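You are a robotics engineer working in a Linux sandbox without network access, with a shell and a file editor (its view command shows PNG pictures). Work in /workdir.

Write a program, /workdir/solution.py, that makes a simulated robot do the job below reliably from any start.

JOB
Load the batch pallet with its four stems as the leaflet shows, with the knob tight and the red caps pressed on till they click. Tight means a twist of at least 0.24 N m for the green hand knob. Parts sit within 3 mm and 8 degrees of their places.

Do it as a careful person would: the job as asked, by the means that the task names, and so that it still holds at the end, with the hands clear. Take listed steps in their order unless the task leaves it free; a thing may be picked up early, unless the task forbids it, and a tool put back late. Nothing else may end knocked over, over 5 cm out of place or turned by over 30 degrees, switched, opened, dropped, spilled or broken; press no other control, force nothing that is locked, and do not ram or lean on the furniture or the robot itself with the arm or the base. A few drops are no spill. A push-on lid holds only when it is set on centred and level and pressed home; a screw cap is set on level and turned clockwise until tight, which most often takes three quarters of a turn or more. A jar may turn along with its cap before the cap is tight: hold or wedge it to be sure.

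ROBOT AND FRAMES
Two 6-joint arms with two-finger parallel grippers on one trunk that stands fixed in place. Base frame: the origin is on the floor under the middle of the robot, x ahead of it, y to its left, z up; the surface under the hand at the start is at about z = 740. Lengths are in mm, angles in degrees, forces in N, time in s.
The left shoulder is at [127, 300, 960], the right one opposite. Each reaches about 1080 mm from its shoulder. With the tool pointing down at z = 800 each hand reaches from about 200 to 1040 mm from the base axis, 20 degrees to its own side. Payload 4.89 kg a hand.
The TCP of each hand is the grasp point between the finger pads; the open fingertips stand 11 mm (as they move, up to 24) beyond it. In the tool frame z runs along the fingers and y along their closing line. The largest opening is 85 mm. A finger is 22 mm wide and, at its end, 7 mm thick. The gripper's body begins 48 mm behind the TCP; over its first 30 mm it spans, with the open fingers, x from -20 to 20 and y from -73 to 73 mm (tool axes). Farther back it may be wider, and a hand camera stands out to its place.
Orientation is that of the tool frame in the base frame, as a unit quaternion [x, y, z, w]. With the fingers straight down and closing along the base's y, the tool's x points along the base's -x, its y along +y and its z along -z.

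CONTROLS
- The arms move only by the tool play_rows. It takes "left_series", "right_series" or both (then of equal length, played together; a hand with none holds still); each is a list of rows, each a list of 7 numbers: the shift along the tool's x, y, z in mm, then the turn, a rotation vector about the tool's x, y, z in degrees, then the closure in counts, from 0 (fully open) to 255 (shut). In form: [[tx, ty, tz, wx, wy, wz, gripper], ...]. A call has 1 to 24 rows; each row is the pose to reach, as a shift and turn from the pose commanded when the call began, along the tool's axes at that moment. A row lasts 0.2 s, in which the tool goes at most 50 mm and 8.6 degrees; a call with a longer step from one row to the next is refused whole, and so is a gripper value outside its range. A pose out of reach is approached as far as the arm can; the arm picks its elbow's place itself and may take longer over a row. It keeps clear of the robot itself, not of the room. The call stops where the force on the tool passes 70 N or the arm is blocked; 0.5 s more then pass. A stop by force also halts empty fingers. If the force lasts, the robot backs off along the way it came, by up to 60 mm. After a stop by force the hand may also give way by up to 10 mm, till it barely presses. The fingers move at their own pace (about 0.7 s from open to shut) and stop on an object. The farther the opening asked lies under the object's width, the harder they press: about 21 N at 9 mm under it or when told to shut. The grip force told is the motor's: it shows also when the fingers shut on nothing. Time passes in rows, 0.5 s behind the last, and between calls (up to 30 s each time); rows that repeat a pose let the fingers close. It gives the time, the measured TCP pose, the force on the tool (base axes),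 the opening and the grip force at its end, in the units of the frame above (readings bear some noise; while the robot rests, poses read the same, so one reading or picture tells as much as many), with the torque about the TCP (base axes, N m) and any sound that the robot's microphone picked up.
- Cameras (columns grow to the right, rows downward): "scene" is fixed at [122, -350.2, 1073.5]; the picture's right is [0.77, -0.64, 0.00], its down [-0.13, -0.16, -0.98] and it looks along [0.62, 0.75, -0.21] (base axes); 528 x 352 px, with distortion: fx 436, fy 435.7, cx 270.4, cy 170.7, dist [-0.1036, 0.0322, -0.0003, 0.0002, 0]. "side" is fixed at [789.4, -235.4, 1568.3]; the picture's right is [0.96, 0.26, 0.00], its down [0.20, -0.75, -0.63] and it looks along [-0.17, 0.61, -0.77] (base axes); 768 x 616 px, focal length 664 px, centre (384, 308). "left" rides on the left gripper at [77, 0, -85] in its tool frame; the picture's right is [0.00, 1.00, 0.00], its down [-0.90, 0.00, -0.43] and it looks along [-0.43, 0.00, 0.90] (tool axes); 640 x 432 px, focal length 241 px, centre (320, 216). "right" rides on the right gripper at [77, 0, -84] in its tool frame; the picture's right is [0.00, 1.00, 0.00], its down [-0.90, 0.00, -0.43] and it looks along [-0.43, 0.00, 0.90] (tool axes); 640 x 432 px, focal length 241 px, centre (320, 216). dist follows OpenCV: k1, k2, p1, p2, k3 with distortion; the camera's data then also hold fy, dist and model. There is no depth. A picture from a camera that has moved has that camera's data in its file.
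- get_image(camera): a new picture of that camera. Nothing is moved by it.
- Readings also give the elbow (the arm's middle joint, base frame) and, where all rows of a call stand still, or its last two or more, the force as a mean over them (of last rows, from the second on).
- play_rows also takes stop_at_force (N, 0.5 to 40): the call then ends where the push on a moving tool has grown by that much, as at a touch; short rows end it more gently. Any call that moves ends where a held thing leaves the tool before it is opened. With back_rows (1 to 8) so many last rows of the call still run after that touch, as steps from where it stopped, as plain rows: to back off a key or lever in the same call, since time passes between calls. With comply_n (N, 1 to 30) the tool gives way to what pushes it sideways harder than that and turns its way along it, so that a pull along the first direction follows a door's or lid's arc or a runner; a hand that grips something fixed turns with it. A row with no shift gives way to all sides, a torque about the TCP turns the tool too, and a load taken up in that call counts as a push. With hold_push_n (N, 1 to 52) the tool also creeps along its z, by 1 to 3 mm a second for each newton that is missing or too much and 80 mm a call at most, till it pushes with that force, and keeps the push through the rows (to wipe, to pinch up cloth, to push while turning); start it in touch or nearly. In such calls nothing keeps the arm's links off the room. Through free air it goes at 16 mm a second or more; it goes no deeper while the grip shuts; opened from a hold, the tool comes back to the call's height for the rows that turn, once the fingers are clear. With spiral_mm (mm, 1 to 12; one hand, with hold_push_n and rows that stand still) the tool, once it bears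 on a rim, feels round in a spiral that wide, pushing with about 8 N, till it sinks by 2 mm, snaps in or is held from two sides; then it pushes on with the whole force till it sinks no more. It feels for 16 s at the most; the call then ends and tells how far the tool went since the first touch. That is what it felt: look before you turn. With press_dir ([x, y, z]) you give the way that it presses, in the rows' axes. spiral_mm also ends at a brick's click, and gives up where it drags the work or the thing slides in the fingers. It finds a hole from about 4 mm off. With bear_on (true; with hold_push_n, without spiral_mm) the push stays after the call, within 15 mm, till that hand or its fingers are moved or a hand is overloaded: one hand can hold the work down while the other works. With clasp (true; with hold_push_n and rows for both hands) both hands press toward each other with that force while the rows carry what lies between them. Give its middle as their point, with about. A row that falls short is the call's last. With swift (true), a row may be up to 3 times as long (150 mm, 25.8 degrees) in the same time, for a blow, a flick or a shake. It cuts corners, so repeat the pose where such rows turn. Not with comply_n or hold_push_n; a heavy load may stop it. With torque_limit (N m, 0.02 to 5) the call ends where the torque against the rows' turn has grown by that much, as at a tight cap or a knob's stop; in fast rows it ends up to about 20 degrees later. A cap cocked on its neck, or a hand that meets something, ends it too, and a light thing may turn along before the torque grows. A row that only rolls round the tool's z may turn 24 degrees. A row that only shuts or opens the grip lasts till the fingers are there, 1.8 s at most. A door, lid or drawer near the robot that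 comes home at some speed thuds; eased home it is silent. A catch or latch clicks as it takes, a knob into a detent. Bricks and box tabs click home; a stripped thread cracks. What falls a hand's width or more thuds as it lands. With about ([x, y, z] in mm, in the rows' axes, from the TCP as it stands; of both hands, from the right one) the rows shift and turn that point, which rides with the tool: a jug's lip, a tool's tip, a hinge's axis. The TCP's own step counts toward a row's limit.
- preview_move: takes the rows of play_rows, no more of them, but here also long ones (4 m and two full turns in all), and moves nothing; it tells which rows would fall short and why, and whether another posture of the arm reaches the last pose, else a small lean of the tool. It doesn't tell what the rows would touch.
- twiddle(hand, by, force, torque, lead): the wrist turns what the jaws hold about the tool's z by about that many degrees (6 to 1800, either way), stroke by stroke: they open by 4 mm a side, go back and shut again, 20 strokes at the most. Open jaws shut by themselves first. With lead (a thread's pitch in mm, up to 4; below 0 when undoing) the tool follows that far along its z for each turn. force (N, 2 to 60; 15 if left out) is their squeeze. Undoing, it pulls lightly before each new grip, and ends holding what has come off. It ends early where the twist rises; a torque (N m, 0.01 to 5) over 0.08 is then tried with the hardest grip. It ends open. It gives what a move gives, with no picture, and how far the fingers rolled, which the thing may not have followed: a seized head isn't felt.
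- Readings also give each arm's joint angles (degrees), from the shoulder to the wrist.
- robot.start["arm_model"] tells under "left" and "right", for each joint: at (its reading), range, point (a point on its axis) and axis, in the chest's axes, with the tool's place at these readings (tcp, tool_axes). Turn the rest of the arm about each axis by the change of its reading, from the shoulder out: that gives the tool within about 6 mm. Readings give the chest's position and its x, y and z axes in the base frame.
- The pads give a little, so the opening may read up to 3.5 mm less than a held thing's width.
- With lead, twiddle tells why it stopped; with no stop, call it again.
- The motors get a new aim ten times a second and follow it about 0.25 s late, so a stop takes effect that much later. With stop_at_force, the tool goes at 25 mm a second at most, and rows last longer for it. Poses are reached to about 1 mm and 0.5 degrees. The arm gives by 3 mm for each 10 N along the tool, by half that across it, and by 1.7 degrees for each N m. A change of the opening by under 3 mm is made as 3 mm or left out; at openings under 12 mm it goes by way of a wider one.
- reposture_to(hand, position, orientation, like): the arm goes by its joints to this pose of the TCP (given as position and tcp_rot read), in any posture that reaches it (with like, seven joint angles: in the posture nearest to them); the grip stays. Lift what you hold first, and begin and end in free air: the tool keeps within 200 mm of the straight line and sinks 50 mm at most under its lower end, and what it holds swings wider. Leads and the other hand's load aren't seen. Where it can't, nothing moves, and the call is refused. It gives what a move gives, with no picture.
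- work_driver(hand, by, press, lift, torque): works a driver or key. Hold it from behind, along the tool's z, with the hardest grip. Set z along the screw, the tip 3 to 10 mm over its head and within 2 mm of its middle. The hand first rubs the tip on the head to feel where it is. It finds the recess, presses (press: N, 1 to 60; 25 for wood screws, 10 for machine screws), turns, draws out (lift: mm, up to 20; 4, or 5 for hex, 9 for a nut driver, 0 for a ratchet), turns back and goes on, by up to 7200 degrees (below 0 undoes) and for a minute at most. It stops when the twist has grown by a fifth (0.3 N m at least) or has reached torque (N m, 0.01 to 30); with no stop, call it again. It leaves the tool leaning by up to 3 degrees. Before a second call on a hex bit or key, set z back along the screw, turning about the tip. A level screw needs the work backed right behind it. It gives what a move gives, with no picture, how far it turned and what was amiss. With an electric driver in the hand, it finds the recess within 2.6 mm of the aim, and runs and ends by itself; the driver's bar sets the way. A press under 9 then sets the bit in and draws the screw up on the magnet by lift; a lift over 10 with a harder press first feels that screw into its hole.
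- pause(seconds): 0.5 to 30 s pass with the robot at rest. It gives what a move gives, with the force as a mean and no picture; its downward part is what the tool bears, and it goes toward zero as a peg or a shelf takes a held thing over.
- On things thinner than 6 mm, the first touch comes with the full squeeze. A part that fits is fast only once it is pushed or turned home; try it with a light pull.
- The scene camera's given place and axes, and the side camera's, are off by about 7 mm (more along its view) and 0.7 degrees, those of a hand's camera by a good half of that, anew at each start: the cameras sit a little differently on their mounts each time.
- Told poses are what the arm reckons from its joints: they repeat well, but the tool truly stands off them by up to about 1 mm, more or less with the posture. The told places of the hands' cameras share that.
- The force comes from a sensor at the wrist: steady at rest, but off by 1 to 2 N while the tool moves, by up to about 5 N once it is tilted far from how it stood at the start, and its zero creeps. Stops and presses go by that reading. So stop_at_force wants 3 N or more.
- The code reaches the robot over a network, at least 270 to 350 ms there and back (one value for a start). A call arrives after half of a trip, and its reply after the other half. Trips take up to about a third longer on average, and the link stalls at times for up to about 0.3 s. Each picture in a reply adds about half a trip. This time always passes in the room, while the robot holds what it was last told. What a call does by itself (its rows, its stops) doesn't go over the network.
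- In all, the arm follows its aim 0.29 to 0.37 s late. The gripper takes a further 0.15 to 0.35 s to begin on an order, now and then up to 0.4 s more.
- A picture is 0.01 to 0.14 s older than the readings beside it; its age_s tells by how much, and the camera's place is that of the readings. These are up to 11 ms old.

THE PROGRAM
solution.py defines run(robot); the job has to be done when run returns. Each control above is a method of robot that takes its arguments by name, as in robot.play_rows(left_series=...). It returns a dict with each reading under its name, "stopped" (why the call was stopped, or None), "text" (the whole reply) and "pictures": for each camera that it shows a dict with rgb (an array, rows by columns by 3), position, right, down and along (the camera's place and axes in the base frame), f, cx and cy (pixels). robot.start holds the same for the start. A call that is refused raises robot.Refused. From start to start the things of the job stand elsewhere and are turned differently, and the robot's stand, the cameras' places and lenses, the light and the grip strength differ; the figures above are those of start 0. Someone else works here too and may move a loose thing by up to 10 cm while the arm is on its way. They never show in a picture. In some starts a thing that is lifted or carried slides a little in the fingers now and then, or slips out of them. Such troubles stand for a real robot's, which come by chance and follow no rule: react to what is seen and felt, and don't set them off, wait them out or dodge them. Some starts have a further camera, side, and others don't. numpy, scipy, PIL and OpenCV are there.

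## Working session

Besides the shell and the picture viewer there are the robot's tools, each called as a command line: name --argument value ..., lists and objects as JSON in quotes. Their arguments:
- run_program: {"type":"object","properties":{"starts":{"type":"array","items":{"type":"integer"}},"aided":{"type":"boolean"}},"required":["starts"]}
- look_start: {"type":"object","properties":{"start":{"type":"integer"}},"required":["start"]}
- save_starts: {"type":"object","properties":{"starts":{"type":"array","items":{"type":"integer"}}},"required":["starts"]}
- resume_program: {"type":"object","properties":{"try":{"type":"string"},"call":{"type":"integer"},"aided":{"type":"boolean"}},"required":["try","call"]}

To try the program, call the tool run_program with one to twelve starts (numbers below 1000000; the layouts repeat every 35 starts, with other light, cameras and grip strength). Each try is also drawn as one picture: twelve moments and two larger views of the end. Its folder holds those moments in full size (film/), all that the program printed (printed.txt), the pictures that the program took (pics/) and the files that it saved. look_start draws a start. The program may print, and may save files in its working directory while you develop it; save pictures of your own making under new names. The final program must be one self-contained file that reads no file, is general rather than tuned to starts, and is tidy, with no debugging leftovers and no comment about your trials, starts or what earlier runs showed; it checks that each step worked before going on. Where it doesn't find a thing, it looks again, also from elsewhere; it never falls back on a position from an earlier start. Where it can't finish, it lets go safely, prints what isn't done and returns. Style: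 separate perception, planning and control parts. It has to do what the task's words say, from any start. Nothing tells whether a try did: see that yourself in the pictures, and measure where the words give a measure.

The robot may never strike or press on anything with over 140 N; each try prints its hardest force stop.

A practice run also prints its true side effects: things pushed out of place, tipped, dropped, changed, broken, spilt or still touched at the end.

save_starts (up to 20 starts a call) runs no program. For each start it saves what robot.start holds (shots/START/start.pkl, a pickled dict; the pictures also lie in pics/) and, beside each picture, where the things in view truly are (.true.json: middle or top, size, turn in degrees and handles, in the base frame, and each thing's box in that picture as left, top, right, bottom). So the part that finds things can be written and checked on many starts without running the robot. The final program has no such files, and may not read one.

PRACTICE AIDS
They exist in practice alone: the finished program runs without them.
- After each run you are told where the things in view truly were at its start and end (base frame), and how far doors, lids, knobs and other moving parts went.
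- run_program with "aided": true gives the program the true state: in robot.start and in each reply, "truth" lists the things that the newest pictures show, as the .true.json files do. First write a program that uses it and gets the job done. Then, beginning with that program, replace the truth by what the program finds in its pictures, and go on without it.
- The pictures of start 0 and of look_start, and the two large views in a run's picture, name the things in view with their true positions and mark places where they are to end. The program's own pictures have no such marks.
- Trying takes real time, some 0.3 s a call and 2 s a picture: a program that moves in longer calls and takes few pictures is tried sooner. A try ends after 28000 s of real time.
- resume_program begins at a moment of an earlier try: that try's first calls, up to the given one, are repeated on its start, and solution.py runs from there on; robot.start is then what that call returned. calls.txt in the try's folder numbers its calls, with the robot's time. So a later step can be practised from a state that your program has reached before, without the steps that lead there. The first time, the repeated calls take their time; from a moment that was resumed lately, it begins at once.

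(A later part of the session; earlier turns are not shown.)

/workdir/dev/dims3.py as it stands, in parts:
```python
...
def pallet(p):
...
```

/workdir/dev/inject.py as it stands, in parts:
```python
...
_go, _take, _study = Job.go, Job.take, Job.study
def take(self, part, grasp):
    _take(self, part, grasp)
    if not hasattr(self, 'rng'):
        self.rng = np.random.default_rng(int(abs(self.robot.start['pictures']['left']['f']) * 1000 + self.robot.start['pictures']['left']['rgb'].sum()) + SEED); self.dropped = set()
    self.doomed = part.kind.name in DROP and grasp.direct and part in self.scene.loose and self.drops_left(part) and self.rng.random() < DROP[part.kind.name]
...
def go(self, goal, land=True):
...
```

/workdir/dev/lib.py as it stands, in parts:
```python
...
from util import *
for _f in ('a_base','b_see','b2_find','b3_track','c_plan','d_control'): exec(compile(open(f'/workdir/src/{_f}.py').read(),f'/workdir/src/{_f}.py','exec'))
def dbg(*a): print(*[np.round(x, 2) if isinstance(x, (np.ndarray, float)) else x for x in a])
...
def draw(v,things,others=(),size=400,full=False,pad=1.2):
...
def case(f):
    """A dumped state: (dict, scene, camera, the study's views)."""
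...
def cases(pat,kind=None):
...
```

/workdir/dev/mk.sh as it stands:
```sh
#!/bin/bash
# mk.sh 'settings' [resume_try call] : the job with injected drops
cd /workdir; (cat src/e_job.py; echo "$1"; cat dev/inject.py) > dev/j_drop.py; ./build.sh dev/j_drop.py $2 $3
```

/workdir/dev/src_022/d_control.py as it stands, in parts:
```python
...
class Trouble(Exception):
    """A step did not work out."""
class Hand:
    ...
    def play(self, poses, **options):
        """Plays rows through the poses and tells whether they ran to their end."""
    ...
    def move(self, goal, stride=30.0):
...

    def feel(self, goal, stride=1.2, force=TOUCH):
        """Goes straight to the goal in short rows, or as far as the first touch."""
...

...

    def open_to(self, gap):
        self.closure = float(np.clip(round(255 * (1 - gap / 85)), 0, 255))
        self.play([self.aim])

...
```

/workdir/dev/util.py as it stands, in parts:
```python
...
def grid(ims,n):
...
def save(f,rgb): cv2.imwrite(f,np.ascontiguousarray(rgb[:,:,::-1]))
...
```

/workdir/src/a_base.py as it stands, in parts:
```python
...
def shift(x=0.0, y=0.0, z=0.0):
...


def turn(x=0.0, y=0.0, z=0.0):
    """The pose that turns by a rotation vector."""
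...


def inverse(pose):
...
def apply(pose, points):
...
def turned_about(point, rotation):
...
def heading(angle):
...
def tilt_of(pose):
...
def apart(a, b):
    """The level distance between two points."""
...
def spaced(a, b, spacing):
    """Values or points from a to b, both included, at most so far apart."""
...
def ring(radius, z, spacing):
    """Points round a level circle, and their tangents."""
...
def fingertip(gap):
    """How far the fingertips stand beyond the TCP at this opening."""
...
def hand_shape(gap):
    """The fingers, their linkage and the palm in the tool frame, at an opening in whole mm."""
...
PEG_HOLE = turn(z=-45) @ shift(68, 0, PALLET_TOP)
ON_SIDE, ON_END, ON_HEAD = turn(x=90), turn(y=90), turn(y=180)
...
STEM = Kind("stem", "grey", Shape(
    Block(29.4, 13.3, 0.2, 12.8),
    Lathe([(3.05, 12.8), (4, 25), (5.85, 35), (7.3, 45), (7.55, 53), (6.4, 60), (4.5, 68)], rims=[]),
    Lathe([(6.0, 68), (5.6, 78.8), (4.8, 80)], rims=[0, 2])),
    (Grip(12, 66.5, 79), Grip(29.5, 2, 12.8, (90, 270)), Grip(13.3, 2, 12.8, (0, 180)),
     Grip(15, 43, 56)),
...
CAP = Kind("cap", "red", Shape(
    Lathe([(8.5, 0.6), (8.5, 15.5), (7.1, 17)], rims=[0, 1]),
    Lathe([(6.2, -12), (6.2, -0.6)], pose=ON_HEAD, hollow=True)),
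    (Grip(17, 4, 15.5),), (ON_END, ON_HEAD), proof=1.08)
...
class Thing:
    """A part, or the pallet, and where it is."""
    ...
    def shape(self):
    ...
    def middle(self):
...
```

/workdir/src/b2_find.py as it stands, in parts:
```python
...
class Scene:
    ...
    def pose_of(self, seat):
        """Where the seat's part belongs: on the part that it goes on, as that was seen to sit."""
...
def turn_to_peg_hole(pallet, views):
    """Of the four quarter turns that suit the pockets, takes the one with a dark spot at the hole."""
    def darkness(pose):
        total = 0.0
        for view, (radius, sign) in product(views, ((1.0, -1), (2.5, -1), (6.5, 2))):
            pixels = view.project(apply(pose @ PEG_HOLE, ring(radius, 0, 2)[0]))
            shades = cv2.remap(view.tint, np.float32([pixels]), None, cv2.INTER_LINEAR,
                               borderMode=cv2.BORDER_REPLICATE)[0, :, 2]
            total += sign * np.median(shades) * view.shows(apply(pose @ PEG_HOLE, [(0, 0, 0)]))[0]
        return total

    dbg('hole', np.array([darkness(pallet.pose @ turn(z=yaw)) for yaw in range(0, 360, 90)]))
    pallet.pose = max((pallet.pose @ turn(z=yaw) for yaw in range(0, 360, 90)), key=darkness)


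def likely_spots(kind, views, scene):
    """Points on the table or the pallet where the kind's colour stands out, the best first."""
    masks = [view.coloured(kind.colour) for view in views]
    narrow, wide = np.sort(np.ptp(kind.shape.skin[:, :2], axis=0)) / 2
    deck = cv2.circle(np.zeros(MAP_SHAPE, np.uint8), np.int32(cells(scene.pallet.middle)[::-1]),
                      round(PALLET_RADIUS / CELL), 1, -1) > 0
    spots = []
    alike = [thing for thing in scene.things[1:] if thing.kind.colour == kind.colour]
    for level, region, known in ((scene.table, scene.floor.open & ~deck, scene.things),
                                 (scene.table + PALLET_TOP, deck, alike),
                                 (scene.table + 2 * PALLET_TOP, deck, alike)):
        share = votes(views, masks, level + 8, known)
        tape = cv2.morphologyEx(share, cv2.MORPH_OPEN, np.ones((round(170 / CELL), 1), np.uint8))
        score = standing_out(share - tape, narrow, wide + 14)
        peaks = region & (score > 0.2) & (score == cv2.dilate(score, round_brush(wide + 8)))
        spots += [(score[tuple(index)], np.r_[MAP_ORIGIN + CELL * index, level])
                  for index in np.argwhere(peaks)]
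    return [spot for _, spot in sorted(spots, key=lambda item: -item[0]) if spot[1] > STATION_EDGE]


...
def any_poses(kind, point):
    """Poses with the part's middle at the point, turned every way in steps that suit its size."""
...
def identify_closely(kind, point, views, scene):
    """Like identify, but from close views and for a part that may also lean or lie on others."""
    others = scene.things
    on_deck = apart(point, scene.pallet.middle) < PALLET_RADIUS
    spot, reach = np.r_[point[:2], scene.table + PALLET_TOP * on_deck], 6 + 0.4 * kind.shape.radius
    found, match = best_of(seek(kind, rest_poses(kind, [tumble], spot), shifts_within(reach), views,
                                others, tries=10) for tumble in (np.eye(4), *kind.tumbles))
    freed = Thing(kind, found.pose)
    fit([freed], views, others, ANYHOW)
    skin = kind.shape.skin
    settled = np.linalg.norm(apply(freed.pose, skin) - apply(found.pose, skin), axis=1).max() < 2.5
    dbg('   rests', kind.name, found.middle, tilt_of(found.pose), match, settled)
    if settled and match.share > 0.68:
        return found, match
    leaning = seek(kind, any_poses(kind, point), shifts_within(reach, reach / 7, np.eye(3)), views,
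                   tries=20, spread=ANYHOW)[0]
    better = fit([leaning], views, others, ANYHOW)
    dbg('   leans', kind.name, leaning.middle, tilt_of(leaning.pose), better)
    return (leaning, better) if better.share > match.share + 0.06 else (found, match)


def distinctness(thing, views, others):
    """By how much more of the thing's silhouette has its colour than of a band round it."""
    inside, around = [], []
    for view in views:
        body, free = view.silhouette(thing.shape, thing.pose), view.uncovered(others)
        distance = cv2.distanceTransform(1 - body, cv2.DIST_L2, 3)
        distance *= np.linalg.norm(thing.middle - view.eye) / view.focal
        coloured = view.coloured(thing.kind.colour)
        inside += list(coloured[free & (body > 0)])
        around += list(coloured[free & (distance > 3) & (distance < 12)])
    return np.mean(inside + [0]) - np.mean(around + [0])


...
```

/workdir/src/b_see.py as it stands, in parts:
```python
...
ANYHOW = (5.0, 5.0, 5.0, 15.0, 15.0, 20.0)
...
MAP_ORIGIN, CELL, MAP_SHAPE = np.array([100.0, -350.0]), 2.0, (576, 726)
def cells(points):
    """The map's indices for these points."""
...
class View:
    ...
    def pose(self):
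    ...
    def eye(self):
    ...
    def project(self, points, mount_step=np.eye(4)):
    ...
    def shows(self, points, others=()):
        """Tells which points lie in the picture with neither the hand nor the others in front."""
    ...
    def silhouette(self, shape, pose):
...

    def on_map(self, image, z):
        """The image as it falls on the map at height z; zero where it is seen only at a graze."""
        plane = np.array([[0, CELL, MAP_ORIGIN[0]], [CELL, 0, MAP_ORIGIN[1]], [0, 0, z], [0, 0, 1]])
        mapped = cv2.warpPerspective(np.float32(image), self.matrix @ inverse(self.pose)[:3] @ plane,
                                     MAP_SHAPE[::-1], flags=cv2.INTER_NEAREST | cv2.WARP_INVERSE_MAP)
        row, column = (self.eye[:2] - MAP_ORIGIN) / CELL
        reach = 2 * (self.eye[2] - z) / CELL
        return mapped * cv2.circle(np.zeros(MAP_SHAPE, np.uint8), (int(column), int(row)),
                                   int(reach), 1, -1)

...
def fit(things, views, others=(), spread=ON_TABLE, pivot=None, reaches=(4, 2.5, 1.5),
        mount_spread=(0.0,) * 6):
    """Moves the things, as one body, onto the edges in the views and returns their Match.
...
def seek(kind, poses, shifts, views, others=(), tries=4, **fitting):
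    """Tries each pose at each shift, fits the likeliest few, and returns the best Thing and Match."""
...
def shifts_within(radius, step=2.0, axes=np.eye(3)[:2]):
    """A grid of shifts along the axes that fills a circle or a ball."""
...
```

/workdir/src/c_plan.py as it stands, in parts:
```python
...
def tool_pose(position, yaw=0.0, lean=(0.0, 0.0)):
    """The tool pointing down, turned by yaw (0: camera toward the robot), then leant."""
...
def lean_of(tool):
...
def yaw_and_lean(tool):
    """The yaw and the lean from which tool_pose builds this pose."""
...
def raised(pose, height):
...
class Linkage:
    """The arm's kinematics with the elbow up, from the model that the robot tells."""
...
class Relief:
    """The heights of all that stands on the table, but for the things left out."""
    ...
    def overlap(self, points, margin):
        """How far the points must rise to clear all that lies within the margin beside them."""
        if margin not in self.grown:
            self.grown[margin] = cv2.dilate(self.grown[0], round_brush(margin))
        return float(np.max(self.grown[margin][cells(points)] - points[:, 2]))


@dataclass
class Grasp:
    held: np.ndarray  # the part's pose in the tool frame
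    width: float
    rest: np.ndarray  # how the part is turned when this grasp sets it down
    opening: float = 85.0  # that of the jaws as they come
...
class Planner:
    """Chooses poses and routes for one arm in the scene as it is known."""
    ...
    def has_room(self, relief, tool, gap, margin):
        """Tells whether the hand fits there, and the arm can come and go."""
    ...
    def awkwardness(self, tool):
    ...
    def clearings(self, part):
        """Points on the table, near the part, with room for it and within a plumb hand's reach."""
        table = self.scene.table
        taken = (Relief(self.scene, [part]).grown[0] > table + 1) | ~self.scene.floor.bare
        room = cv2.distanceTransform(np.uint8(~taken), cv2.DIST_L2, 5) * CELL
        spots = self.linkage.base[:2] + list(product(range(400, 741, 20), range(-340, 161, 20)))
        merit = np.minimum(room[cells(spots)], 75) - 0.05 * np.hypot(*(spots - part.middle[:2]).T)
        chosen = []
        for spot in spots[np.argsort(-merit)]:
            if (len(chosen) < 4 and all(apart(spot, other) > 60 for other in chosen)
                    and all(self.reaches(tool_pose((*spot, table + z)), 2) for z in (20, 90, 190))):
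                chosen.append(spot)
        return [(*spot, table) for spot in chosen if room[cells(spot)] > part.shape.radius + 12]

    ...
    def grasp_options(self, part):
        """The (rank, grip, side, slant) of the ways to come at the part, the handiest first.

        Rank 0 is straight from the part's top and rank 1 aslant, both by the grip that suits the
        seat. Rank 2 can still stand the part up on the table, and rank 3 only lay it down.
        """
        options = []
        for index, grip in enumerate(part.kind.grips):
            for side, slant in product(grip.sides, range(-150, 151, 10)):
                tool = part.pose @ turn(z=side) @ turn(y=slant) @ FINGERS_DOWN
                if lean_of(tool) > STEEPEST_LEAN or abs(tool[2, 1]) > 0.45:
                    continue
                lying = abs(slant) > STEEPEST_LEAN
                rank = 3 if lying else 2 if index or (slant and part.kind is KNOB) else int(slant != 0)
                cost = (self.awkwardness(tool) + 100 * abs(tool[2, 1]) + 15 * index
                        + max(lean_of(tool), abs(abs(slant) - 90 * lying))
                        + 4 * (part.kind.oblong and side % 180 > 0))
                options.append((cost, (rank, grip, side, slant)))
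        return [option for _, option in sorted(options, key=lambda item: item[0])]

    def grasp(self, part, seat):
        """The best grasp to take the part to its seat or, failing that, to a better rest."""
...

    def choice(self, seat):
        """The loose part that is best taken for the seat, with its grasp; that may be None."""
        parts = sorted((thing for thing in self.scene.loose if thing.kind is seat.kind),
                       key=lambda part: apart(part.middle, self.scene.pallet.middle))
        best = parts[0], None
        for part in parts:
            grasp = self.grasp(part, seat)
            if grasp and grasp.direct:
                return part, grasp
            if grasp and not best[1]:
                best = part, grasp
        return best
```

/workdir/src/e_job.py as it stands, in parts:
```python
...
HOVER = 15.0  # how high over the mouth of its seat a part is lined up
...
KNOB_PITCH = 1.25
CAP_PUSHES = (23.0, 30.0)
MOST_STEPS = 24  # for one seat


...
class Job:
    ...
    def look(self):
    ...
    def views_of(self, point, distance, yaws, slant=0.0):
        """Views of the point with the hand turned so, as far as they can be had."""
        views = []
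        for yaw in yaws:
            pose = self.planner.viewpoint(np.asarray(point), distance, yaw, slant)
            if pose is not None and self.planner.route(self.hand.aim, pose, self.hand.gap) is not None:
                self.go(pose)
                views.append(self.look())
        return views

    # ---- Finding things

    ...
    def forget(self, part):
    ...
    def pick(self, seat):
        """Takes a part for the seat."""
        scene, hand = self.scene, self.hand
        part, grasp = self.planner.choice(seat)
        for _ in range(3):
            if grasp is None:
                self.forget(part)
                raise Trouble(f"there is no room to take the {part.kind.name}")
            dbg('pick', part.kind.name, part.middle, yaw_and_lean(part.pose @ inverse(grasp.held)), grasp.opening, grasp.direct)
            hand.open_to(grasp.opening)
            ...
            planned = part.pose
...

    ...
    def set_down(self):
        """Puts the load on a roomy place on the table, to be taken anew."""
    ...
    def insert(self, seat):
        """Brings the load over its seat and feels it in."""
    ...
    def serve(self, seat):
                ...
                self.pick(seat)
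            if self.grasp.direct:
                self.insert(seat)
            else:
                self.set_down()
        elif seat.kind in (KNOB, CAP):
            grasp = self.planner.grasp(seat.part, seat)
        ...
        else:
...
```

View /tmp/a.png

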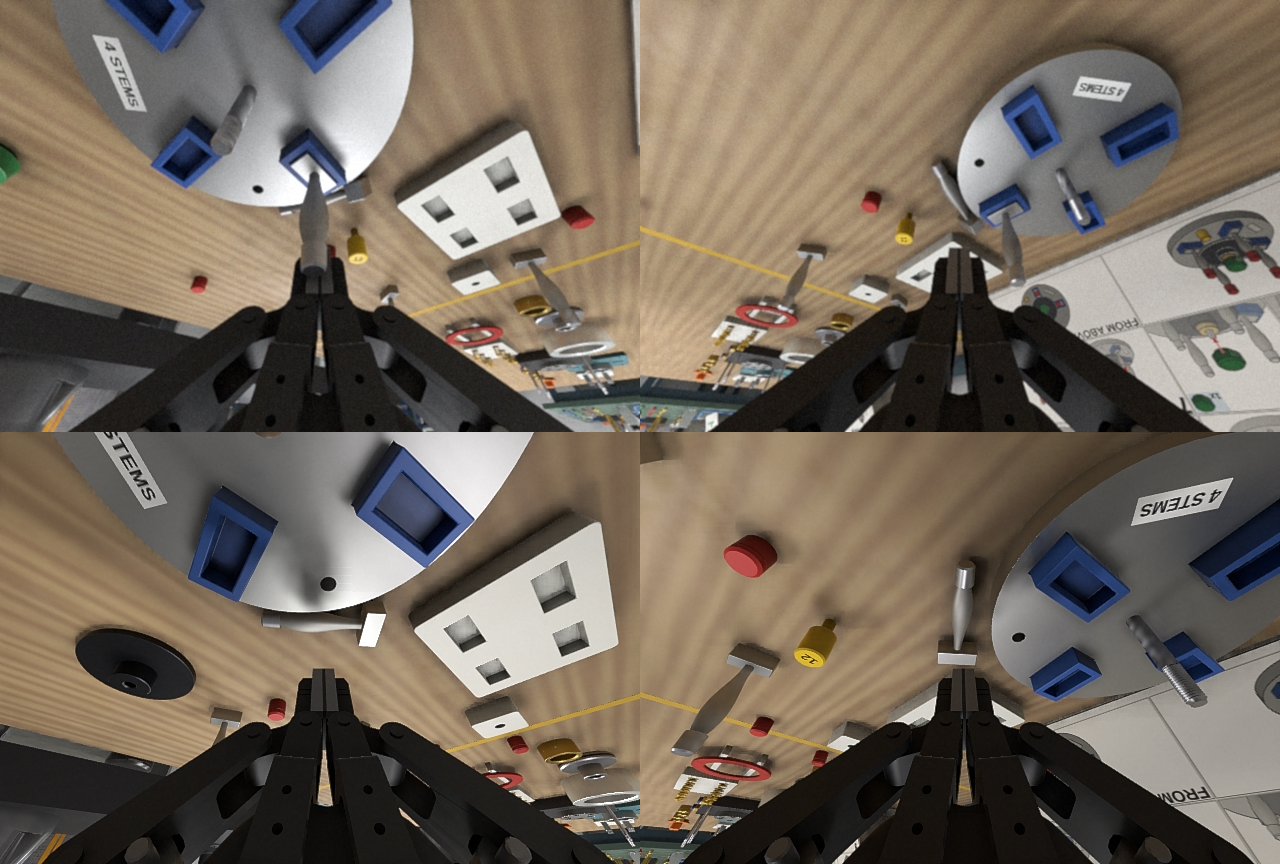

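```bash
cd /workdir; cat > dev/ed.py <<'E'
A,B,F,T,P,C,J=[f'/workdir/src/{n}.py' for n in ('a_base','b_see','b2_find','b3_track','c_plan','d_control','e_job')]
def sub(f,a,b):
    s=open(f).read(); assert s.count(a)==1,(f,s.count(a),a); open(f,'w').write(s.replace(a,b))
def between(f,a,b,new):
    s=open(f).read(); i=s.index(a); j=s.index(b,i) if b else len(s); open(f,'w').write(s[:i]+new+s[j:])
E
python3 - <<'E'
exec(open('/workdir/dev/ed.py').read())
sub(B,'''    def on_map(self, image, z):''','''    def darkness(self, pose, inner, outer):
        """How much darker a disc at the pose looks than a ring round it; None if it is hidden."""
        if apply(inverse(pose), self.eye)[2] < 40 or not self.shows(pose[None, :3, 3])[0]:
            return None
        shades = [np.median(cv2.remap(self.tint, np.float32([self.project(apply(pose, ring(radius, 0, 2)[0]))]),
                                      None, cv2.INTER_LINEAR, borderMode=cv2.BORDER_REPLICATE)[0, :, 2])
                  for radius in (0.4 * inner, inner, outer)]
        return shades[2] - (shades[0] + shades[1]) / 2

    def on_map(self, image, z):''')
between(F,'''    def darkness(pose):''','''def likely_spots''','''    def darkness(pose):
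        return sum(view.darkness(pose @ PEG_HOLE, 2.5, 6.5) or 0 for view in views)

    dbg('hole', np.array([darkness(pallet.pose @ turn(z=yaw)) for yaw in range(0, 360, 90)]))
    pallet.pose = max((pallet.pose @ turn(z=yaw) for yaw in range(0, 360, 90)), key=darkness)


def turn_to_open_end(cap, views):
    """Turns a fitted cap end for end if its open end, which looks dark, is the other one."""
    def darkness(pose):
        shades = [view.darkness(pose @ ON_HEAD, 4.0, 7.3) for view in views]
        dbg('   open end', np.array([shade for shade in shades if shade is not None]))
        return sum(shade - 0.35 for shade in shades if shade is not None)

    cap.pose = max((cap.pose, cap.pose @ turned_about(CAP.shape.middle, ON_HEAD)), key=darkness)


''')
between(F,'''    if settled and match.share > 0.68:''','''def distinctness''','''    if not settled or match.share < 0.68:
        leaning = seek(kind, any_poses(kind, point), shifts_within(reach, reach / 7, np.eye(3)), views,
                       tries=20, spread=ANYHOW)[0]
        better = fit([leaning], views, others, ANYHOW)
        dbg('   leans', kind.name, leaning.middle, tilt_of(leaning.pose), better)
        if better.share > match.share + 0.06:
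            found, match = leaning, better
    if kind is CAP:
        turn_to_open_end(found, views)
    return found, match


''')
sub(P,"+ max(lean_of(tool), abs(abs(slant) - 90 * lying))","+ 2 * max(lean_of(tool), abs(abs(slant) - 90 * lying))")
sub(P,'''        return float(np.max(self.grown[margin][cells(points)] - points[:, 2]))
''','''        return float(np.max(self.grown[margin][cells(points)] - points[:, 2]))

    def room(self, level, barred):
        """A map of the distance to all that is higher than the level or barred; negative within."""
        taken = np.uint8((self.grown[0] > level) | barred)
        return CELL * (cv2.distanceTransform(1 - taken, cv2.DIST_L2, 5)
                       - cv2.distanceTransform(taken, cv2.DIST_L2, 5))
''')
sub(P,'''        taken = (Relief(self.scene, [part]).grown[0] > table + 1) | ~self.scene.floor.bare
        room = cv2.distanceTransform(np.uint8(~taken), cv2.DIST_L2, 5) * CELL
''','''        room = Relief(self.scene, [part]).room(table + 1, ~self.scene.floor.bare)
''')
sub(P,'''    def choice(self, seat):''','''    def drag(self, part):
        """Where the shut fingertips press on a hemmed-in part, and their shift to more room; or None."""
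        relief, skin = Relief(self.scene, [part]), apply(part.pose, part.shape.skin)
        room = relief.room(skin[:, 2].min() + 3, ~self.scene.floor.open)
        ways = []
        for length, way in product((25, 40, 60), range(0, 360, 15)):
            rooms = [room[cells(skin + step * heading(way))].min() for step in spaced(0, length, 4)]
            if min(rooms) > min(rooms[0], 6) - 2.5 and rooms[-1] > rooms[0] + 4:
                ways.append((0.15 * length - min(rooms[-1], 35), length * heading(way)))
        tips = hand_shape(0).skin[hand_shape(0).skin[:, 2] > fingertip(0) - 1]
        top = skin[np.hypot(*(skin - part.middle)[:, :2].T) < 12, 2].max()
        tools = [tool_pose((0, 0, 0), yaw, lean) for yaw in range(0, 360, 15) for lean in self.LEANS[:17]]
        tools = [shift(*(*part.middle[:2], top) - apply(tool, (0, 0, fingertip(0)))) @ tool
                 for tool in sorted(tools, key=self.awkwardness)]
        tools = [tool for tool in tools if self.has_room(relief, tool, 0, 2)]
        for (_, way), tool in product(sorted(ways, key=lambda option: option[0]), tools):
            if all(self.has_room(relief, shift(*share * way) @ tool, 0, 2) for share in (0.3, 0.6, 1)):
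                return tool, way
        return None

    def choice(self, seat):''')
sub(P,"        tips = hand_shape(0).skin[hand_shape(0).skin[:, 2] > fingertip(0) - 1]\n","")
sub(C,'''    def open_to(self, gap):''','''    def rub(self, way, force):
        """Shifts the tool sideways while it keeps up a push downward."""
        self.play([shift(*share * way) @ self.aim for share in np.linspace(0, 1, 16)],
                  hold_push_n=force, press_dir=(-self.aim[2, :3]).tolist())

    def open_to(self, gap):''')
sub(J,'''            if grasp is None:
                self.forget(part)
                raise Trouble(f"there is no room to take the {part.kind.name}")
''','''            if grasp is None:
                return self.drag(part)
''')
sub(J,'''    def take(self, part, grasp):''','''    def drag(self, part):
        """Draws a part that the jaws can't get round into the open, with the fingertips on top."""
        hand, plan = self.hand, self.planner.drag(part)
        dbg('drag', part.kind.name, part.middle, plan and (plan[0][:3, 3], yaw_and_lean(plan[0]), plan[1]))
        if plan is None:
            self.forget(part)
            raise Trouble(f"there is no room to take the {part.kind.name}")
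        tool, way = plan
        hand.open_to(0)
        self.go(raised(tool, HOVER))
        self.forget(part)
        if not hand.feel(raised(tool, -6)):
            hand.rub(way, DRAG_PUSH)
        dbg('dragged', hand.pose[:3, 3], hand.reply['stopped'], hand.reply['left_ft_force'])
        hand.move(raised(hand.aim, 2 * HOVER))
        self.go(raised(hand.aim, 60))

    def take(self, part, grasp):''')
sub(J,"CAP_PUSHES = (23.0, 30.0)\n","CAP_PUSHES = (23.0, 30.0)\nDRAG_PUSH = 5.0\n")
sub(J,'''            if self.grasp.direct:
                self.insert(seat)
            else:
                self.set_down()
''','''            if self.load and self.grasp.direct:
                self.insert(seat)
            elif self.load:
                self.set_down()
''')
sub(J,'''                self.go(pose)
                views.append(self.look())
''','''                self.go(pose)
                if not self.load and self.hand.closure:
                    self.hand.open_to(85)
                views.append(self.look())
''')
E
cat > dev/t_caps2.py <<'E'
exec(open('/workdir/dev/lib.py').read())
for D,sc,cam,views in cases('023','cap'):
    if D['got'] is None: continue
    t=Thing(CAP,D['got']); before=t.pose
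    sh=[[v.darkness(p@ON_HEAD,4.0,7.3) for v in views] for p in (t.pose,t.pose@turned_about(CAP.shape.middle, ON_HEAD))]
    print(D['name'],D['truth']['tilt'],round(tilt_of(t.pose)),[[round(float(x),2) for x in s if x is not None] for s in sh])
for f in ('023_start17/state_0249','023_start21/state_0133'):
    D,sc,cam,views=case(f'/workdir/runs/{f}_study.pkl')
    P=Planner(Linkage(D['start'],'left'),sc); part=sc.loose[-1]
    r=P.drag(part); print(r and (r[0][:3,3],yaw_and_lean(r[0]),r[1]))
    for s in sc.seats[4:7]: s.part=Thing(STEM,sc.pose_of(s))
    r=P.drag(part); print(r and (r[0][:3,3],yaw_and_lean(r[0]),r[1]))
E
time python3 dev/t_caps2.py
```

```text
023_start18@280 0 180 [[-0.21, -0.13, 0.19, 0.22], []]
023_start18@689 180 180 [[1.97, 1.9, 1.03, 1.46], []]
023_start18@731 90 90 [[1.06, 0.52], [0.43, 0.51]]
023_start18@756 0 0 [[], [-0.14, -0.16, 0.21, 0.19]]
023_start18@788 0 0 [[], [-0.18, -0.07, 0.12, 0.24]]
023_start18@830 90 90 [[1.17], [0.27]]
023_start18@855 0 180 [[-0.21, -0.2, 0.2, 0.21], []]
023_start18@880 0 180 [[-0.24, -0.18, 0.2, 0.18], []]
023_start18@905 0 180 [[-0.18, -0.2, 0.21, 0.15], []]
023_start18@930 0 180 [[-0.27, -0.22, 0.19, 0.18], []]
023_start18@955 0 180 [[-0.19, -0.21, 0.15, 0.23], []]
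023_start18@980 0 0 [[], [-0.23, -0.18, 0.19, 0.16]]
023_start18@1012 90 90 [[0.96, 1.31], [0.39, 0.33]]
023_start18@1037 0 0 [[], [-0.17, -0.18, 0.21, 0.23]]
023_start19@400 0 0 [[], [-0.16, -0.07, 0.22, 0.24]]
023_start19@714 90 90 [[0.33, 0.58], [0.3, 0.28]]
023_start19@792 0 0 [[], [-0.12, -0.11, 0.24, 0.2]]
023_start19@824 180 180 [[2.08, 2.0, 1.01, 1.25], []]
023_start19@849 90 90 [[0.75, 0.46], [0.39, 0.36]]
023_start19@874 0 0 [[], [-0.17, -0.09, 0.23, 0.21]]
None
None
(array([620.47197822, 309.47403782, 779.81810966]), (np.float64(14.999999999999998), array([ 0., -0.])), array([-21.65063509, -12.5       ,   0.        ]))
(array([620.47197822, 309.47403782, 779.81810966]), (np.float64(14.999999999999998), array([ 0., -0.])), array([-21.65063509, -12.5       ,   0.        ]))
real	0m3.849s
user	0m3.035s
sys	0m0.659s
```

```bash
cd /workdir; cat > dev/t_caps2.py <<'E'
exec(open('/workdir/dev/lib.py').read())
def dk(v,t,pose):
    if apply(inverse(pose), v.eye)[2] < 40: return None
    px=v.project(apply(pose,np.vstack([ring(r,0,2)[0] for r in (1.5,3.5)])))
    c=np.median(cv2.remap(v.tint,np.float32([px]),None,cv2.INTER_LINEAR)[0,:,2])
    body=v.tint[...,2][v.silhouette(t.shape,t.pose)>0]
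    return f"{np.percentile(body,80)-c:.2f}/{v.camera.wood[2]-c:.2f}"
for D,sc,cam,views in cases(sys.argv[1],'cap'):
    if D['got'] is None or D['call'] in (880,905,930,955): continue
    t=Thing(CAP,D['got']); before=t.pose
    sh=[[dk(v,t,p@ON_HEAD) for v in views] for p in (t.pose,t.pose@turned_about(CAP.shape.middle, ON_HEAD))]
    print(D['name'],D['truth']['tilt'],round(tilt_of(t.pose)),[' '.join(x for x in s if x is not None) for s in sh])
D,sc,cam,views=case(f'/workdir/runs/023_start17/state_0249_study.pkl')
P=Planner(Linkage(D['start'],'left'),sc); part=sc.loose[-1]
rel=Relief(sc,[part]); skin=apply(part.pose,part.shape.skin)
room=rel.room(skin[:,2].min()+3,~sc.floor.open)
i,j=cells(part.middle); im=np.uint8(np.clip(room[i-60:i+60,j-60:j+60]*4+100,0,255)); im=np.dstack([im]*3)
a,b=cells(skin); im[a-i+60,b-j+60,0]=255
save('/tmp/a.png',cv2.resize(im[::-1,::-1],None,fx=4,fy=4,interpolation=0))
print(skin[:,2].min(),room[cells(skin)].min())
for way in range(0,360,30): print(way,[round(float(room[cells(skin+s*heading(way))].min())) for s in range(0,61,6)])
top = skin[np.hypot(*(skin - part.middle)[:, :2].T) < 12, 2].max()
for yaw in range(0,360,30):
    tool=tool_pose((*part.middle[:2],top+fingertip(0)),yaw); print(yaw,rel.overlap(apply(tool,hand_shape(0).skin),2),P.has_room(rel,tool,0,2))
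E
time python3 dev/t_caps2.py 023
```

```text
023_start18@280 0 180 ['0.01/0.19 0.00/0.02 0.13/0.60 0.08/0.50', '']
023_start18@689 180 180 ['1.68/2.24 1.78/2.27 1.03/1.65 1.34/2.10', '']
023_start18@731 90 90 ['1.71/1.85 1.04/1.36', '0.56/0.86 0.55/0.90']
023_start18@756 0 0 ['', '0.00/0.10 -0.01/-0.03 0.09/0.52 0.06/0.38']
023_start18@788 0 0 ['', '-0.00/0.31 0.04/0.32 0.04/0.42 0.06/0.42']
023_start18@830 90 90 ['1.81/2.03', '0.57/0.82']
023_start18@855 0 180 ['0.00/0.17 -0.00/0.02 0.12/0.59 0.09/0.41', '']
023_start18@980 0 0 ['', '-0.00/0.18 -0.00/0.03 0.05/0.61 0.05/0.47']
023_start18@1012 90 90 ['2.12/2.27 2.14/2.28', '0.32/0.68 0.19/0.70']
023_start18@1037 0 0 ['', '-0.00/0.14 -0.01/-0.02 0.08/0.56 0.07/0.55']
023_start19@400 0 0 ['', '-0.01/0.07 -0.00/0.03 0.10/0.52 0.07/0.53']
023_start19@714 90 90 ['0.34/0.89 0.61/1.12', '1.15/1.28 1.25/1.43']
023_start19@792 0 0 ['', '-0.00/0.07 -0.00/0.06 0.12/0.57 0.07/0.48']
023_start19@824 180 180 ['1.97/2.20 1.90/2.20 1.02/1.52 1.21/1.71', '']
023_start19@849 90 90 ['1.44/1.68 0.93/1.11', '0.76/0.96 0.82/1.23']
023_start19@874 0 0 ['', '-0.00/0.12 -0.00/-0.01 0.11/0.59 0.08/0.39']
739.0143691467911 -4.0
0 [-4, -4, -4, -6, -8, -9, -10, -12, -13, -15, -16]
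30 [-4, -6, -10, -13, -18, -22, -26, -31, -34, -39, -44]
60 [-4, -8, -14, -18, -24, -30, -35, -41, -47, -52, -58]
90 [-4, -10, -16, -22, -28, -34, -40, -46, -52, -58, -64]
120 [-4, -8, -14, -18, -22, -28, -31, -35, -38, -41, -44]
150 [-4, -6, -9, -10, -12, -13, -14, -14, -14, -14, -14]
180 [-4, -4, -3, -2, 2, 4, 6, 7, 10, 13, 16]
210 [-4, 2, 4, 8, 12, 16, 12, 8, 4, -2, -3]
240 [-4, 4, 10, 14, 20, 14, 10, 4, 2, -4, -9]
270 [-4, 4, 10, 13, 8, 6, 2, 2, -2, -6, -9]
300 [-4, 4, 8, 12, 6, 2, -4, -8, -12, -19, -23]
330 [-4, 2, 4, 4, 6, 8, 9, 7, 4, -3, -6]
0 5.189661602878687 False
30 5.189661602878687 False
60 5.189661602878687 False
90 5.189661602878687 False
120 40.179034466867506 False
150 37.22881687110339 False
180 5.189661602878687 False
210 5.189661602878687 False
240 5.189661602878687 False
270 5.189661602878687 False
300 40.179034466867506 False
330 37.22881687110339 False
real	0m2.127s
user	0m1.880s
sys	0m0.447s
```

View /tmp/a.png

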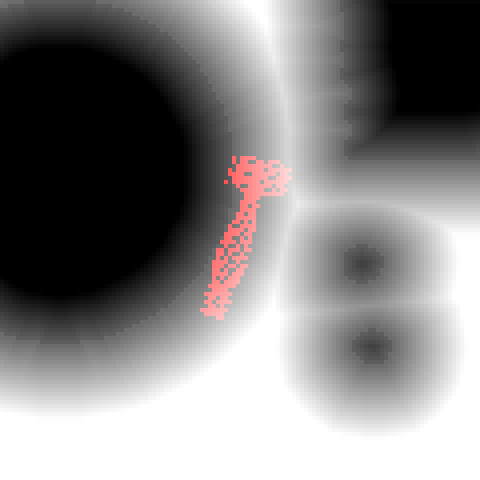

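```bash
cd /workdir; cat > dev/t_caps.py <<'E'
exec(open('/workdir/dev/lib.py').read())
ims=[]
for f in ('0714','0849'):
    D,sc,cam,views=case(f'/workdir/runs/023_start19/state_{f}_study.pkl')
    t=Thing(CAP,D['got'])
    ims+=[draw(v,[t],size=220,pad=1.7) for v in views[:4]]
save('/tmp/a.png',grid(ims,4))
E
python3 dev/t_caps.py;  grep -v "sits\|assembly\|evidence" runs/023_start19/log.txt | awk -F'[][]' '($2>=714 && $2<=792)' | grep "pick\|set down\|STUDY" | cut -c1-110
```

```text
[714] STUDY cap [685.3 247.7 749.0] got [685.1 248.7 749.0] 90.0 96.2 truth [ masking cap 687.0 248.0 749.0 90
[714] pick cap [825.0 105.1 748.7] [15.0 [0.00 -0.00]] 34 True
[732] pick cap [672.5 7.8 748.7] [15.1 [0.00 -0.00]] 34 True
[750] pick cap [550.1 41.5 748.7] [15.0 [0.00 -0.00]] 34 True
[767] pick cap [685.1 248.7 749.0] [-83.8 [-29.8 -3.3]] 34 False
[774] set down [540.0 220.1 739.9] 0.00
[792] STUDY cap [539.3 220.1 749.0] got [539.1 220.3 748.7] 0.00 0.00 truth [ masking cap 541.0 220.0 748.0 0 
[792] pick cap [539.1 220.3 748.7] [15.2 [0.00 -0.00]] 34 True
```

View /tmp/a.png

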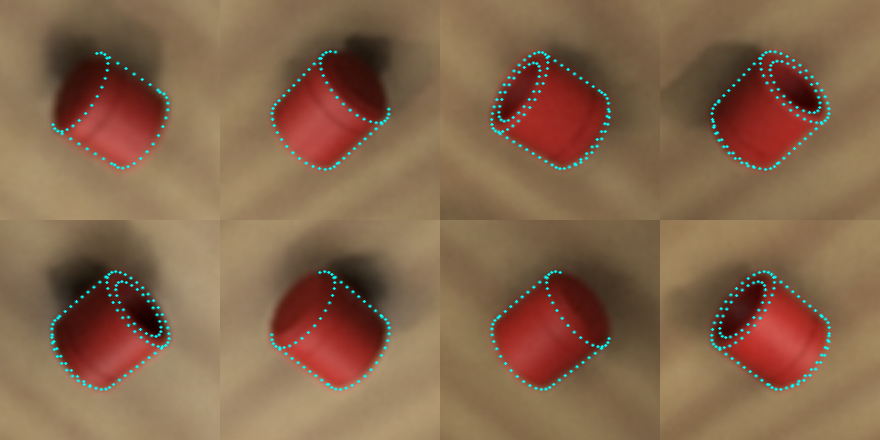

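```bash
cd /workdir; python3 - <<'E'
exec(open('/workdir/dev/ed.py').read())
sub(B,'''a ring round it; None if it is hidden."""
        if apply(inverse(pose), self.eye)[2] < 40 or not self.shows(pose[None, :3, 3])[0]:
''','''a ring round it; None if it shows badly."""
        eye = apply(inverse(pose), self.eye)
        if eye[2] < 0.6 * np.linalg.norm(eye) or not self.shows(pose[None, :3, 3])[0]:
''')
sub(F,"shade - 0.35","shade - 0.6")
between(P,"        top = skin[np.hypot","    def choice",'''        level = np.linalg.norm(skin[:, None, :2] - skin[:, :2], axis=-1)
        crest = skin[skin[:, 2] > np.max(np.where(level < 9, skin[:, 2], 0), axis=1) - 0.7]
        touches = product(crest[np.unique(crest[:, :2] // 10, axis=0, return_index=True)[1]],
                          ((0, 0), (8, 0), (-8, 0), (0, 5), (0, -5)), range(0, 360, 20), self.LEANS[:17])
        tools = [(apart(point, part.middle) + 2 * np.hypot(*spot), tool_pose(point, yaw, lean)
                  @ shift(*spot, -fingertip(0))) for point, spot, yaw, lean in touches]
        for _, tool in sorted(tools, key=lambda option: option[0] + self.awkwardness(option[1])):
            if ways and self.has_room(relief, tool, 0, 2):
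                for _, way in sorted(ways, key=lambda option: option[0]):
                    if all(self.has_room(relief, shift(*k * way / 3) @ tool, 0, 2) for k in (1, 2, 3)):
                        return tool, way
        return None

''')
E
cat > dev/t_drag.py <<'E'
exec(open('/workdir/dev/lib.py').read())
import time
for f in ('023_start17/state_0249','023_start21/state_0133'):
    D,sc,cam,views=case(f'/workdir/runs/{f}_study.pkl')
    P=Planner(Linkage(D['start'],'left'),sc); part=sc.loose[-1]
    for s in sc.seats[4:7]: s.part=Thing(STEM,sc.pose_of(s))
    t=time.time(); r=P.drag(part); print(part.middle,r and (r[0][:3,3],yaw_and_lean(r[0]),r[1]),time.time()-t)
E
python3 dev/t_drag.py;  dev/mk.sh "SEED=0; WHEN=(0.1,0.6); DROP=dict(nest=.3,stem=.5,disc=.5,washer=.7,knob=.8,cap=.7,peg=1)"
```

```text
[621.65990178 315.91780702 751.25084699] (array([619.49227108, 309.03193977, 781.47314686]), (np.float64(0.0), array([ 0., -0.])), array([-12.5       , -21.65063509,   0.        ])) 0.5690281391143799
[620.47197822 309.47403782 747.84533819] (array([617.79994545, 312.60542364, 779.35935531]), (np.float64(0.0), array([ 0., -0.])), array([-21.65063509, -12.5       ,   0.        ])) 1.8048315048217773
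```

run_program --starts '[17,21,22,23]' --aided true

```text
start 17: the program ran to its end; ended at 2853 s after 1183 calls; force stops 0; side effects: none; picture: runs/024_start17/film.png
truly, at the start (base frame, mm): round batch pallet middle [655.0, 404.0, 780.0], turned -97.0 degrees; blue stem nest middle [665.0, 619.0, 751.0], turned 120.0 degrees; blasted stem middle [720.0, 78.0, 780.0], turned 158.0 degrees; blue stem nest middle [585.0, 586.0, 751.0], turned -90.0 degrees; blasted stem middle [523.0, 376.0, 780.0], turned 144.0 degrees; blue stem nest middle [601.0, 704.0, 751.0], turned 174.0 degrees; blasted stem middle [559.0, 117.0, 780.0], turned 31.0 degrees; blue stem nest middle [727.0, 676.0, 751.0], turned 141.0 degrees; blasted stem middle [597.0, 192.0, 780.0], turned -145.0 degrees; black clamp disc middle [843.0, 771.0, 750.0], turned -143.0 degrees; thick brass washer middle [548.0, 653.0, 744.0], turned -105.0 degrees; yellow batch peg middle [608.0, 254.0, 758.0], turned -48.0 degrees; red masking cap middle [770.0, 127.0, 748.0], turned -143.0 degrees; red masking cap middle [388.0, 64.0, 748.0], turned 40.0 degrees; red masking cap middle [567.0, 249.0, 748.0], turned -86.0 degrees; red masking cap middle [406.0, 319.0, 748.0], turned 153.0 degrees
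truly, at the end (base frame, mm): round batch pallet middle [655.0, 404.0, 780.0], turned -97.0 degrees; blue stem nest middle [710.0, 397.0, 765.0], turned 173.0 degrees; blasted stem middle [662.0, 459.0, 806.0], turned -97.0 degrees; blue stem nest middle [649.0, 349.0, 765.0], turned -97.0 degrees; blasted stem middle [649.0, 349.0, 806.0], turned -97.0 degrees; blue stem nest middle [600.0, 411.0, 765.0], turned 173.0 degrees; blasted stem middle [710.0, 397.0, 806.0], turned -7.0 degrees; blue stem nest middle [662.0, 459.0, 765.0], turned -97.0 degrees; blasted stem middle [600.0, 411.0, 806.0], turned 173.0 degrees; black clamp disc middle [655.0, 404.0, 788.0], turned -126.0 degrees; thick brass washer middle [655.0, 404.0, 802.0], turned -94.0 degrees; yellow batch peg middle [608.0, 254.0, 758.0], turned -48.0 degrees; red masking cap middle [460.0, 239.0, 748.0], turned 89.0 degrees; red masking cap middle [662.0, 459.0, 842.0], turned 58.0 degrees; red masking cap middle [649.0, 350.0, 842.0], turned -177.0 degrees; red masking cap middle [710.0, 397.0, 842.0], turned 174.0 degrees
Looking again: the part slipped out of the fingers.
Looking again: the part slipped out of the fingers.
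Looking again: the part slipped out of the fingers.
Looking again: the part slipped out of the fingers.
Looking again: the part slipped out of the fingers.
Looking again: the part slipped out of the fingers.
Looking again: the part slipped out of the fingers.
Looking again: the part slipped out of the fingers.
Looking again: the part slipped out of the fingers.
Looking again: the part slipped out of the fingers.
Stopped: a step keeps failing.
Not done: 1 x cap, 1 x peg

start 21: the program ran to its end; ended at 1308 s after 515 calls; force stops 0; side effects: none; picture: runs/024_start21/film.png
truly, at the start (base frame, mm): round batch pallet middle [685.0, 391.0, 780.0], turned -78.0 degrees; blue stem nest middle [675.0, 619.0, 751.0], turned -88.0 degrees; blasted stem middle [533.0, 160.0, 780.0], turned 4.0 degrees; blue stem nest middle [442.0, 649.0, 751.0], turned -82.0 degrees; blasted stem middle [454.0, 286.0, 780.0], turned 114.0 degrees; blue stem nest middle [687.0, 540.0, 751.0], turned 149.0 degrees; blasted stem middle [421.0, 31.0, 780.0], turned 103.0 degrees; blue stem nest middle [471.0, 547.0, 751.0], turned -105.0 degrees; blasted stem middle [618.0, 178.0, 780.0], turned 106.0 degrees; black clamp disc middle [471.0, 379.0, 750.0], turned -99.0 degrees; thick brass washer middle [742.0, 576.0, 744.0], turned 64.0 degrees; yellow batch peg middle [559.0, 237.0, 758.0], turned 168.0 degrees; red masking cap middle [571.0, 41.0, 748.0], turned 128.0 degrees; red masking cap middle [657.0, -9.0, 748.0], turned -118.0 degrees; red masking cap middle [508.0, 260.0, 748.0], turned 61.0 degrees; red masking cap middle [408.0, 167.0, 748.0], turned 82.0 degrees
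truly, at the end (base frame, mm): round batch pallet middle [685.0, 391.0, 780.0], turned -78.0 degrees; blue stem nest middle [739.0, 402.0, 765.0], turned -169.0 degrees; blasted stem middle [739.0, 402.0, 806.0], turned 10.0 degrees; blue stem nest middle [631.0, 379.0, 765.0], turned -168.0 degrees; blasted stem middle [697.0, 337.0, 806.0], turned 101.0 degrees; blue stem nest middle [697.0, 337.0, 765.0], turned 102.0 degrees; blasted stem middle [482.0, 58.0, 751.0], turned -84.0 degrees; blue stem nest middle [674.0, 444.0, 765.0], turned 101.0 degrees; blasted stem middle [647.0, 147.0, 751.0], turned -75.0 degrees; black clamp disc middle [471.0, 379.0, 750.0], turned -99.0 degrees; thick brass washer middle [742.0, 576.0, 744.0], turned 64.0 degrees; yellow batch peg middle [559.0, 237.0, 758.0], turned 168.0 degrees; red masking cap middle [571.0, 41.0, 748.0], turned 128.0 degrees; red masking cap middle [657.0, -9.0, 748.0], turned -118.0 degrees; red masking cap middle [508.0, 260.0, 748.0], turned 61.0 degrees; red masking cap middle [408.0, 167.0, 748.0], turned 82.0 degrees
Looking again: the part slipped out of the fingers.
Looking again: the part slipped out of the fingers.
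Looking again: the part slipped out of the fingers.
Looking again: the part slipped out of the fingers.
Looking again: the part slipped out of the fingers.
Looking again: the fingers met something on the way to the stem.
Looking again: the fingers met something on the way to the stem.
Looking again: the fingers met something on the way to the stem.
Looking again: the fingers met something on the way to the stem.
Looking again: the fingers met something on the way to the stem.
Looking again: the fingers met something on the way to the stem.
Looking again: the fingers met something on the way to the stem.
Stopped: a step keeps failing.
Not done: 2 x stem, 1 x disc, 1 x washer, 1 x knob, 4 x cap, 1 x peg

start 22: the program ran to its end; ended at 1786 s after 703 calls; force stops 0; side effects: none; picture: runs/024_start22/film.png
truly, at the start (base frame, mm): round batch pallet middle [471.0, 397.0, 780.0], turned -2.0 degrees; blue stem nest middle [615.0, 688.0, 751.0], turned -16.0 degrees; blasted stem middle [644.0, 413.0, 780.0], turned 155.0 degrees; blue stem nest middle [678.0, 663.0, 751.0], turned 152.0 degrees; blasted stem middle [705.0, 350.0, 780.0], turned -180.0 degrees; blue stem nest middle [309.0, 545.0, 751.0], turned -142.0 degrees; blasted stem middle [494.0, 132.0, 780.0], turned -118.0 degrees; blue stem nest middle [493.0, 559.0, 751.0], turned 73.0 degrees; blasted stem middle [754.0, 118.0, 780.0], turned -12.0 degrees; black clamp disc middle [697.0, 570.0, 750.0], turned -92.0 degrees; thick brass washer middle [683.0, 792.0, 744.0], turned -65.0 degrees; yellow batch peg middle [689.0, 313.0, 758.0], turned -15.0 degrees; red masking cap middle [674.0, 474.0, 748.0], turned 19.0 degrees; red masking cap middle [570.0, 223.0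, 748.0], turned -79.0 degrees; red masking cap middle [402.0, 270.0, 748.0], turned -75.0 degrees; red masking cap middle [710.0, 90.0, 748.0], turned 21.0 degrees
truly, at the end (base frame, mm): round batch pallet middle [471.0, 397.0, 780.0], turned -2.0 degrees; blue stem nest middle [468.0, 342.0, 765.0], turned 88.0 degrees; blasted stem middle [526.0, 395.0, 806.0], turned 178.0 degrees; blue stem nest middle [415.0, 399.0, 765.0], turned 178.0 degrees; blasted stem middle [472.0, 452.0, 806.0], turned -90.0 degrees; blue stem nest middle [473.0, 452.0, 765.0], turned -91.0 degrees; blasted stem middle [416.0, 399.0, 806.0], turned 179.0 degrees; blue stem nest middle [525.0, 395.0, 765.0], turned -2.0 degrees; blasted stem middle [468.0, 342.0, 806.0], turned 88.0 degrees; black clamp disc middle [471.0, 397.0, 789.0], turned -73.0 degrees; thick brass washer middle [471.0, 396.0, 803.0], turned -26.0 degrees; yellow batch peg middle [517.0, 347.0, 766.0], turned 3.0 degrees; red masking cap middle [472.0, 451.0, 842.0], turned 48.0 degrees; red masking cap middle [526.0, 395.0, 843.0], turned -64.0 degrees; red masking cap middle [468.0, 342.0, 842.0], turned 115.0 degrees; red masking cap middle [416.0, 399.0, 842.0], turned 46.0 degrees
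Looking again: the part slipped out of the fingers.
Looking again: the part slipped out of the fingers.
Looking again: the part slipped out of the fingers.
Looking again: the part slipped out of the fingers.
Looking again: the part slipped out of the fingers.
Looking again: the part slipped out of the fingers.
The pallet is loaded.

start 23: the program ran to its end; ended at 3787 s after 1439 calls; force stops 0; side effects: none; picture: runs/024_start23/film.png
truly, at the start (base frame, mm): round batch pallet middle [631.0, 414.0, 780.0], turned 115.0 degrees; blue stem nest middle [415.0, 520.0, 751.0], turned 112.0 degrees; blasted stem middle [514.0, 144.0, 780.0], turned 89.0 degrees; blue stem nest middle [444.0, 352.0, 751.0], turned 157.0 degrees; blasted stem middle [709.0, 115.0, 780.0], turned 109.0 degrees; blue stem nest middle [411.0, 759.0, 751.0], turned 91.0 degrees; blasted stem middle [445.0, 462.0, 780.0], turned -101.0 degrees; blue stem nest middle [603.0, 717.0, 751.0], turned -135.0 degrees; blasted stem middle [637.0, -1.0, 780.0], turned -50.0 degrees; black clamp disc middle [630.0, 614.0, 750.0], turned -112.0 degrees; thick brass washer middle [733.0, 719.0, 744.0], turned 167.0 degrees; yellow batch peg middle [460.0, 48.0, 758.0], turned 169.0 degrees; red masking cap middle [551.0, -7.0, 748.0], turned 52.0 degrees; red masking cap middle [371.0, 361.0, 748.0], turned 130.0 degrees; red masking cap middle [566.0, 261.0, 748.0], turned 52.0 degrees; red masking cap middle [339.0, 295.0, 748.0], turned -77.0 degrees
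truly, at the end (base frame, mm): round batch pallet middle [631.0, 414.0, 780.0], turned 115.0 degrees; blue stem nest middle [581.0, 391.0, 765.0], turned -155.0 degrees; blasted stem middle [582.0, 390.0, 806.0], turned 25.0 degrees; blue stem nest middle [608.0, 464.0, 765.0], turned 115.0 degrees; blasted stem middle [681.0, 437.0, 806.0], turned -155.0 degrees; blasted stem middle [608.0, 464.0, 806.0], turned 115.0 degrees; blue stem nest middle [654.0, 364.0, 765.0], turned 115.0 degrees; blasted stem middle [654.0, 364.0, 806.0], turned -65.0 degrees; black clamp disc middle [631.0, 414.0, 788.0], turned -137.0 degrees; thick brass washer middle [631.0, 414.0, 802.0], turned 141.0 degrees; yellow batch peg middle [460.0, 48.0, 758.0], turned 169.0 degrees; red masking cap middle [654.0, 364.0, 842.0], turned 76.0 degrees; red masking cap middle [608.0, 463.0, 842.0], turned 163.0 degrees; red masking cap middle [481.0, 321.0, 748.0], turned -90.0 degrees; red masking cap middle [582.0, 390.0, 842.0], turned -83.0 degrees; green hand knob middle [631.0, 414.0, 817.0], turned 89.0 degrees
Looking again: the part slipped out of the fingers.
Looking again: the part slipped out of the fingers.
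Looking again: the part slipped out of the fingers.
Looking again: the part slipped out of the fingers.
Looking again: the part slipped out of the fingers.
Looking again: the part slipped out of the fingers.
Looking again: the part slipped out of the fingers.
Looking again: the part slipped out of the fingers.
Looking again: the part slipped out of the fingers.
Stopped: a step keeps failing.
Not done: 1 x cap, 1 x peg
```

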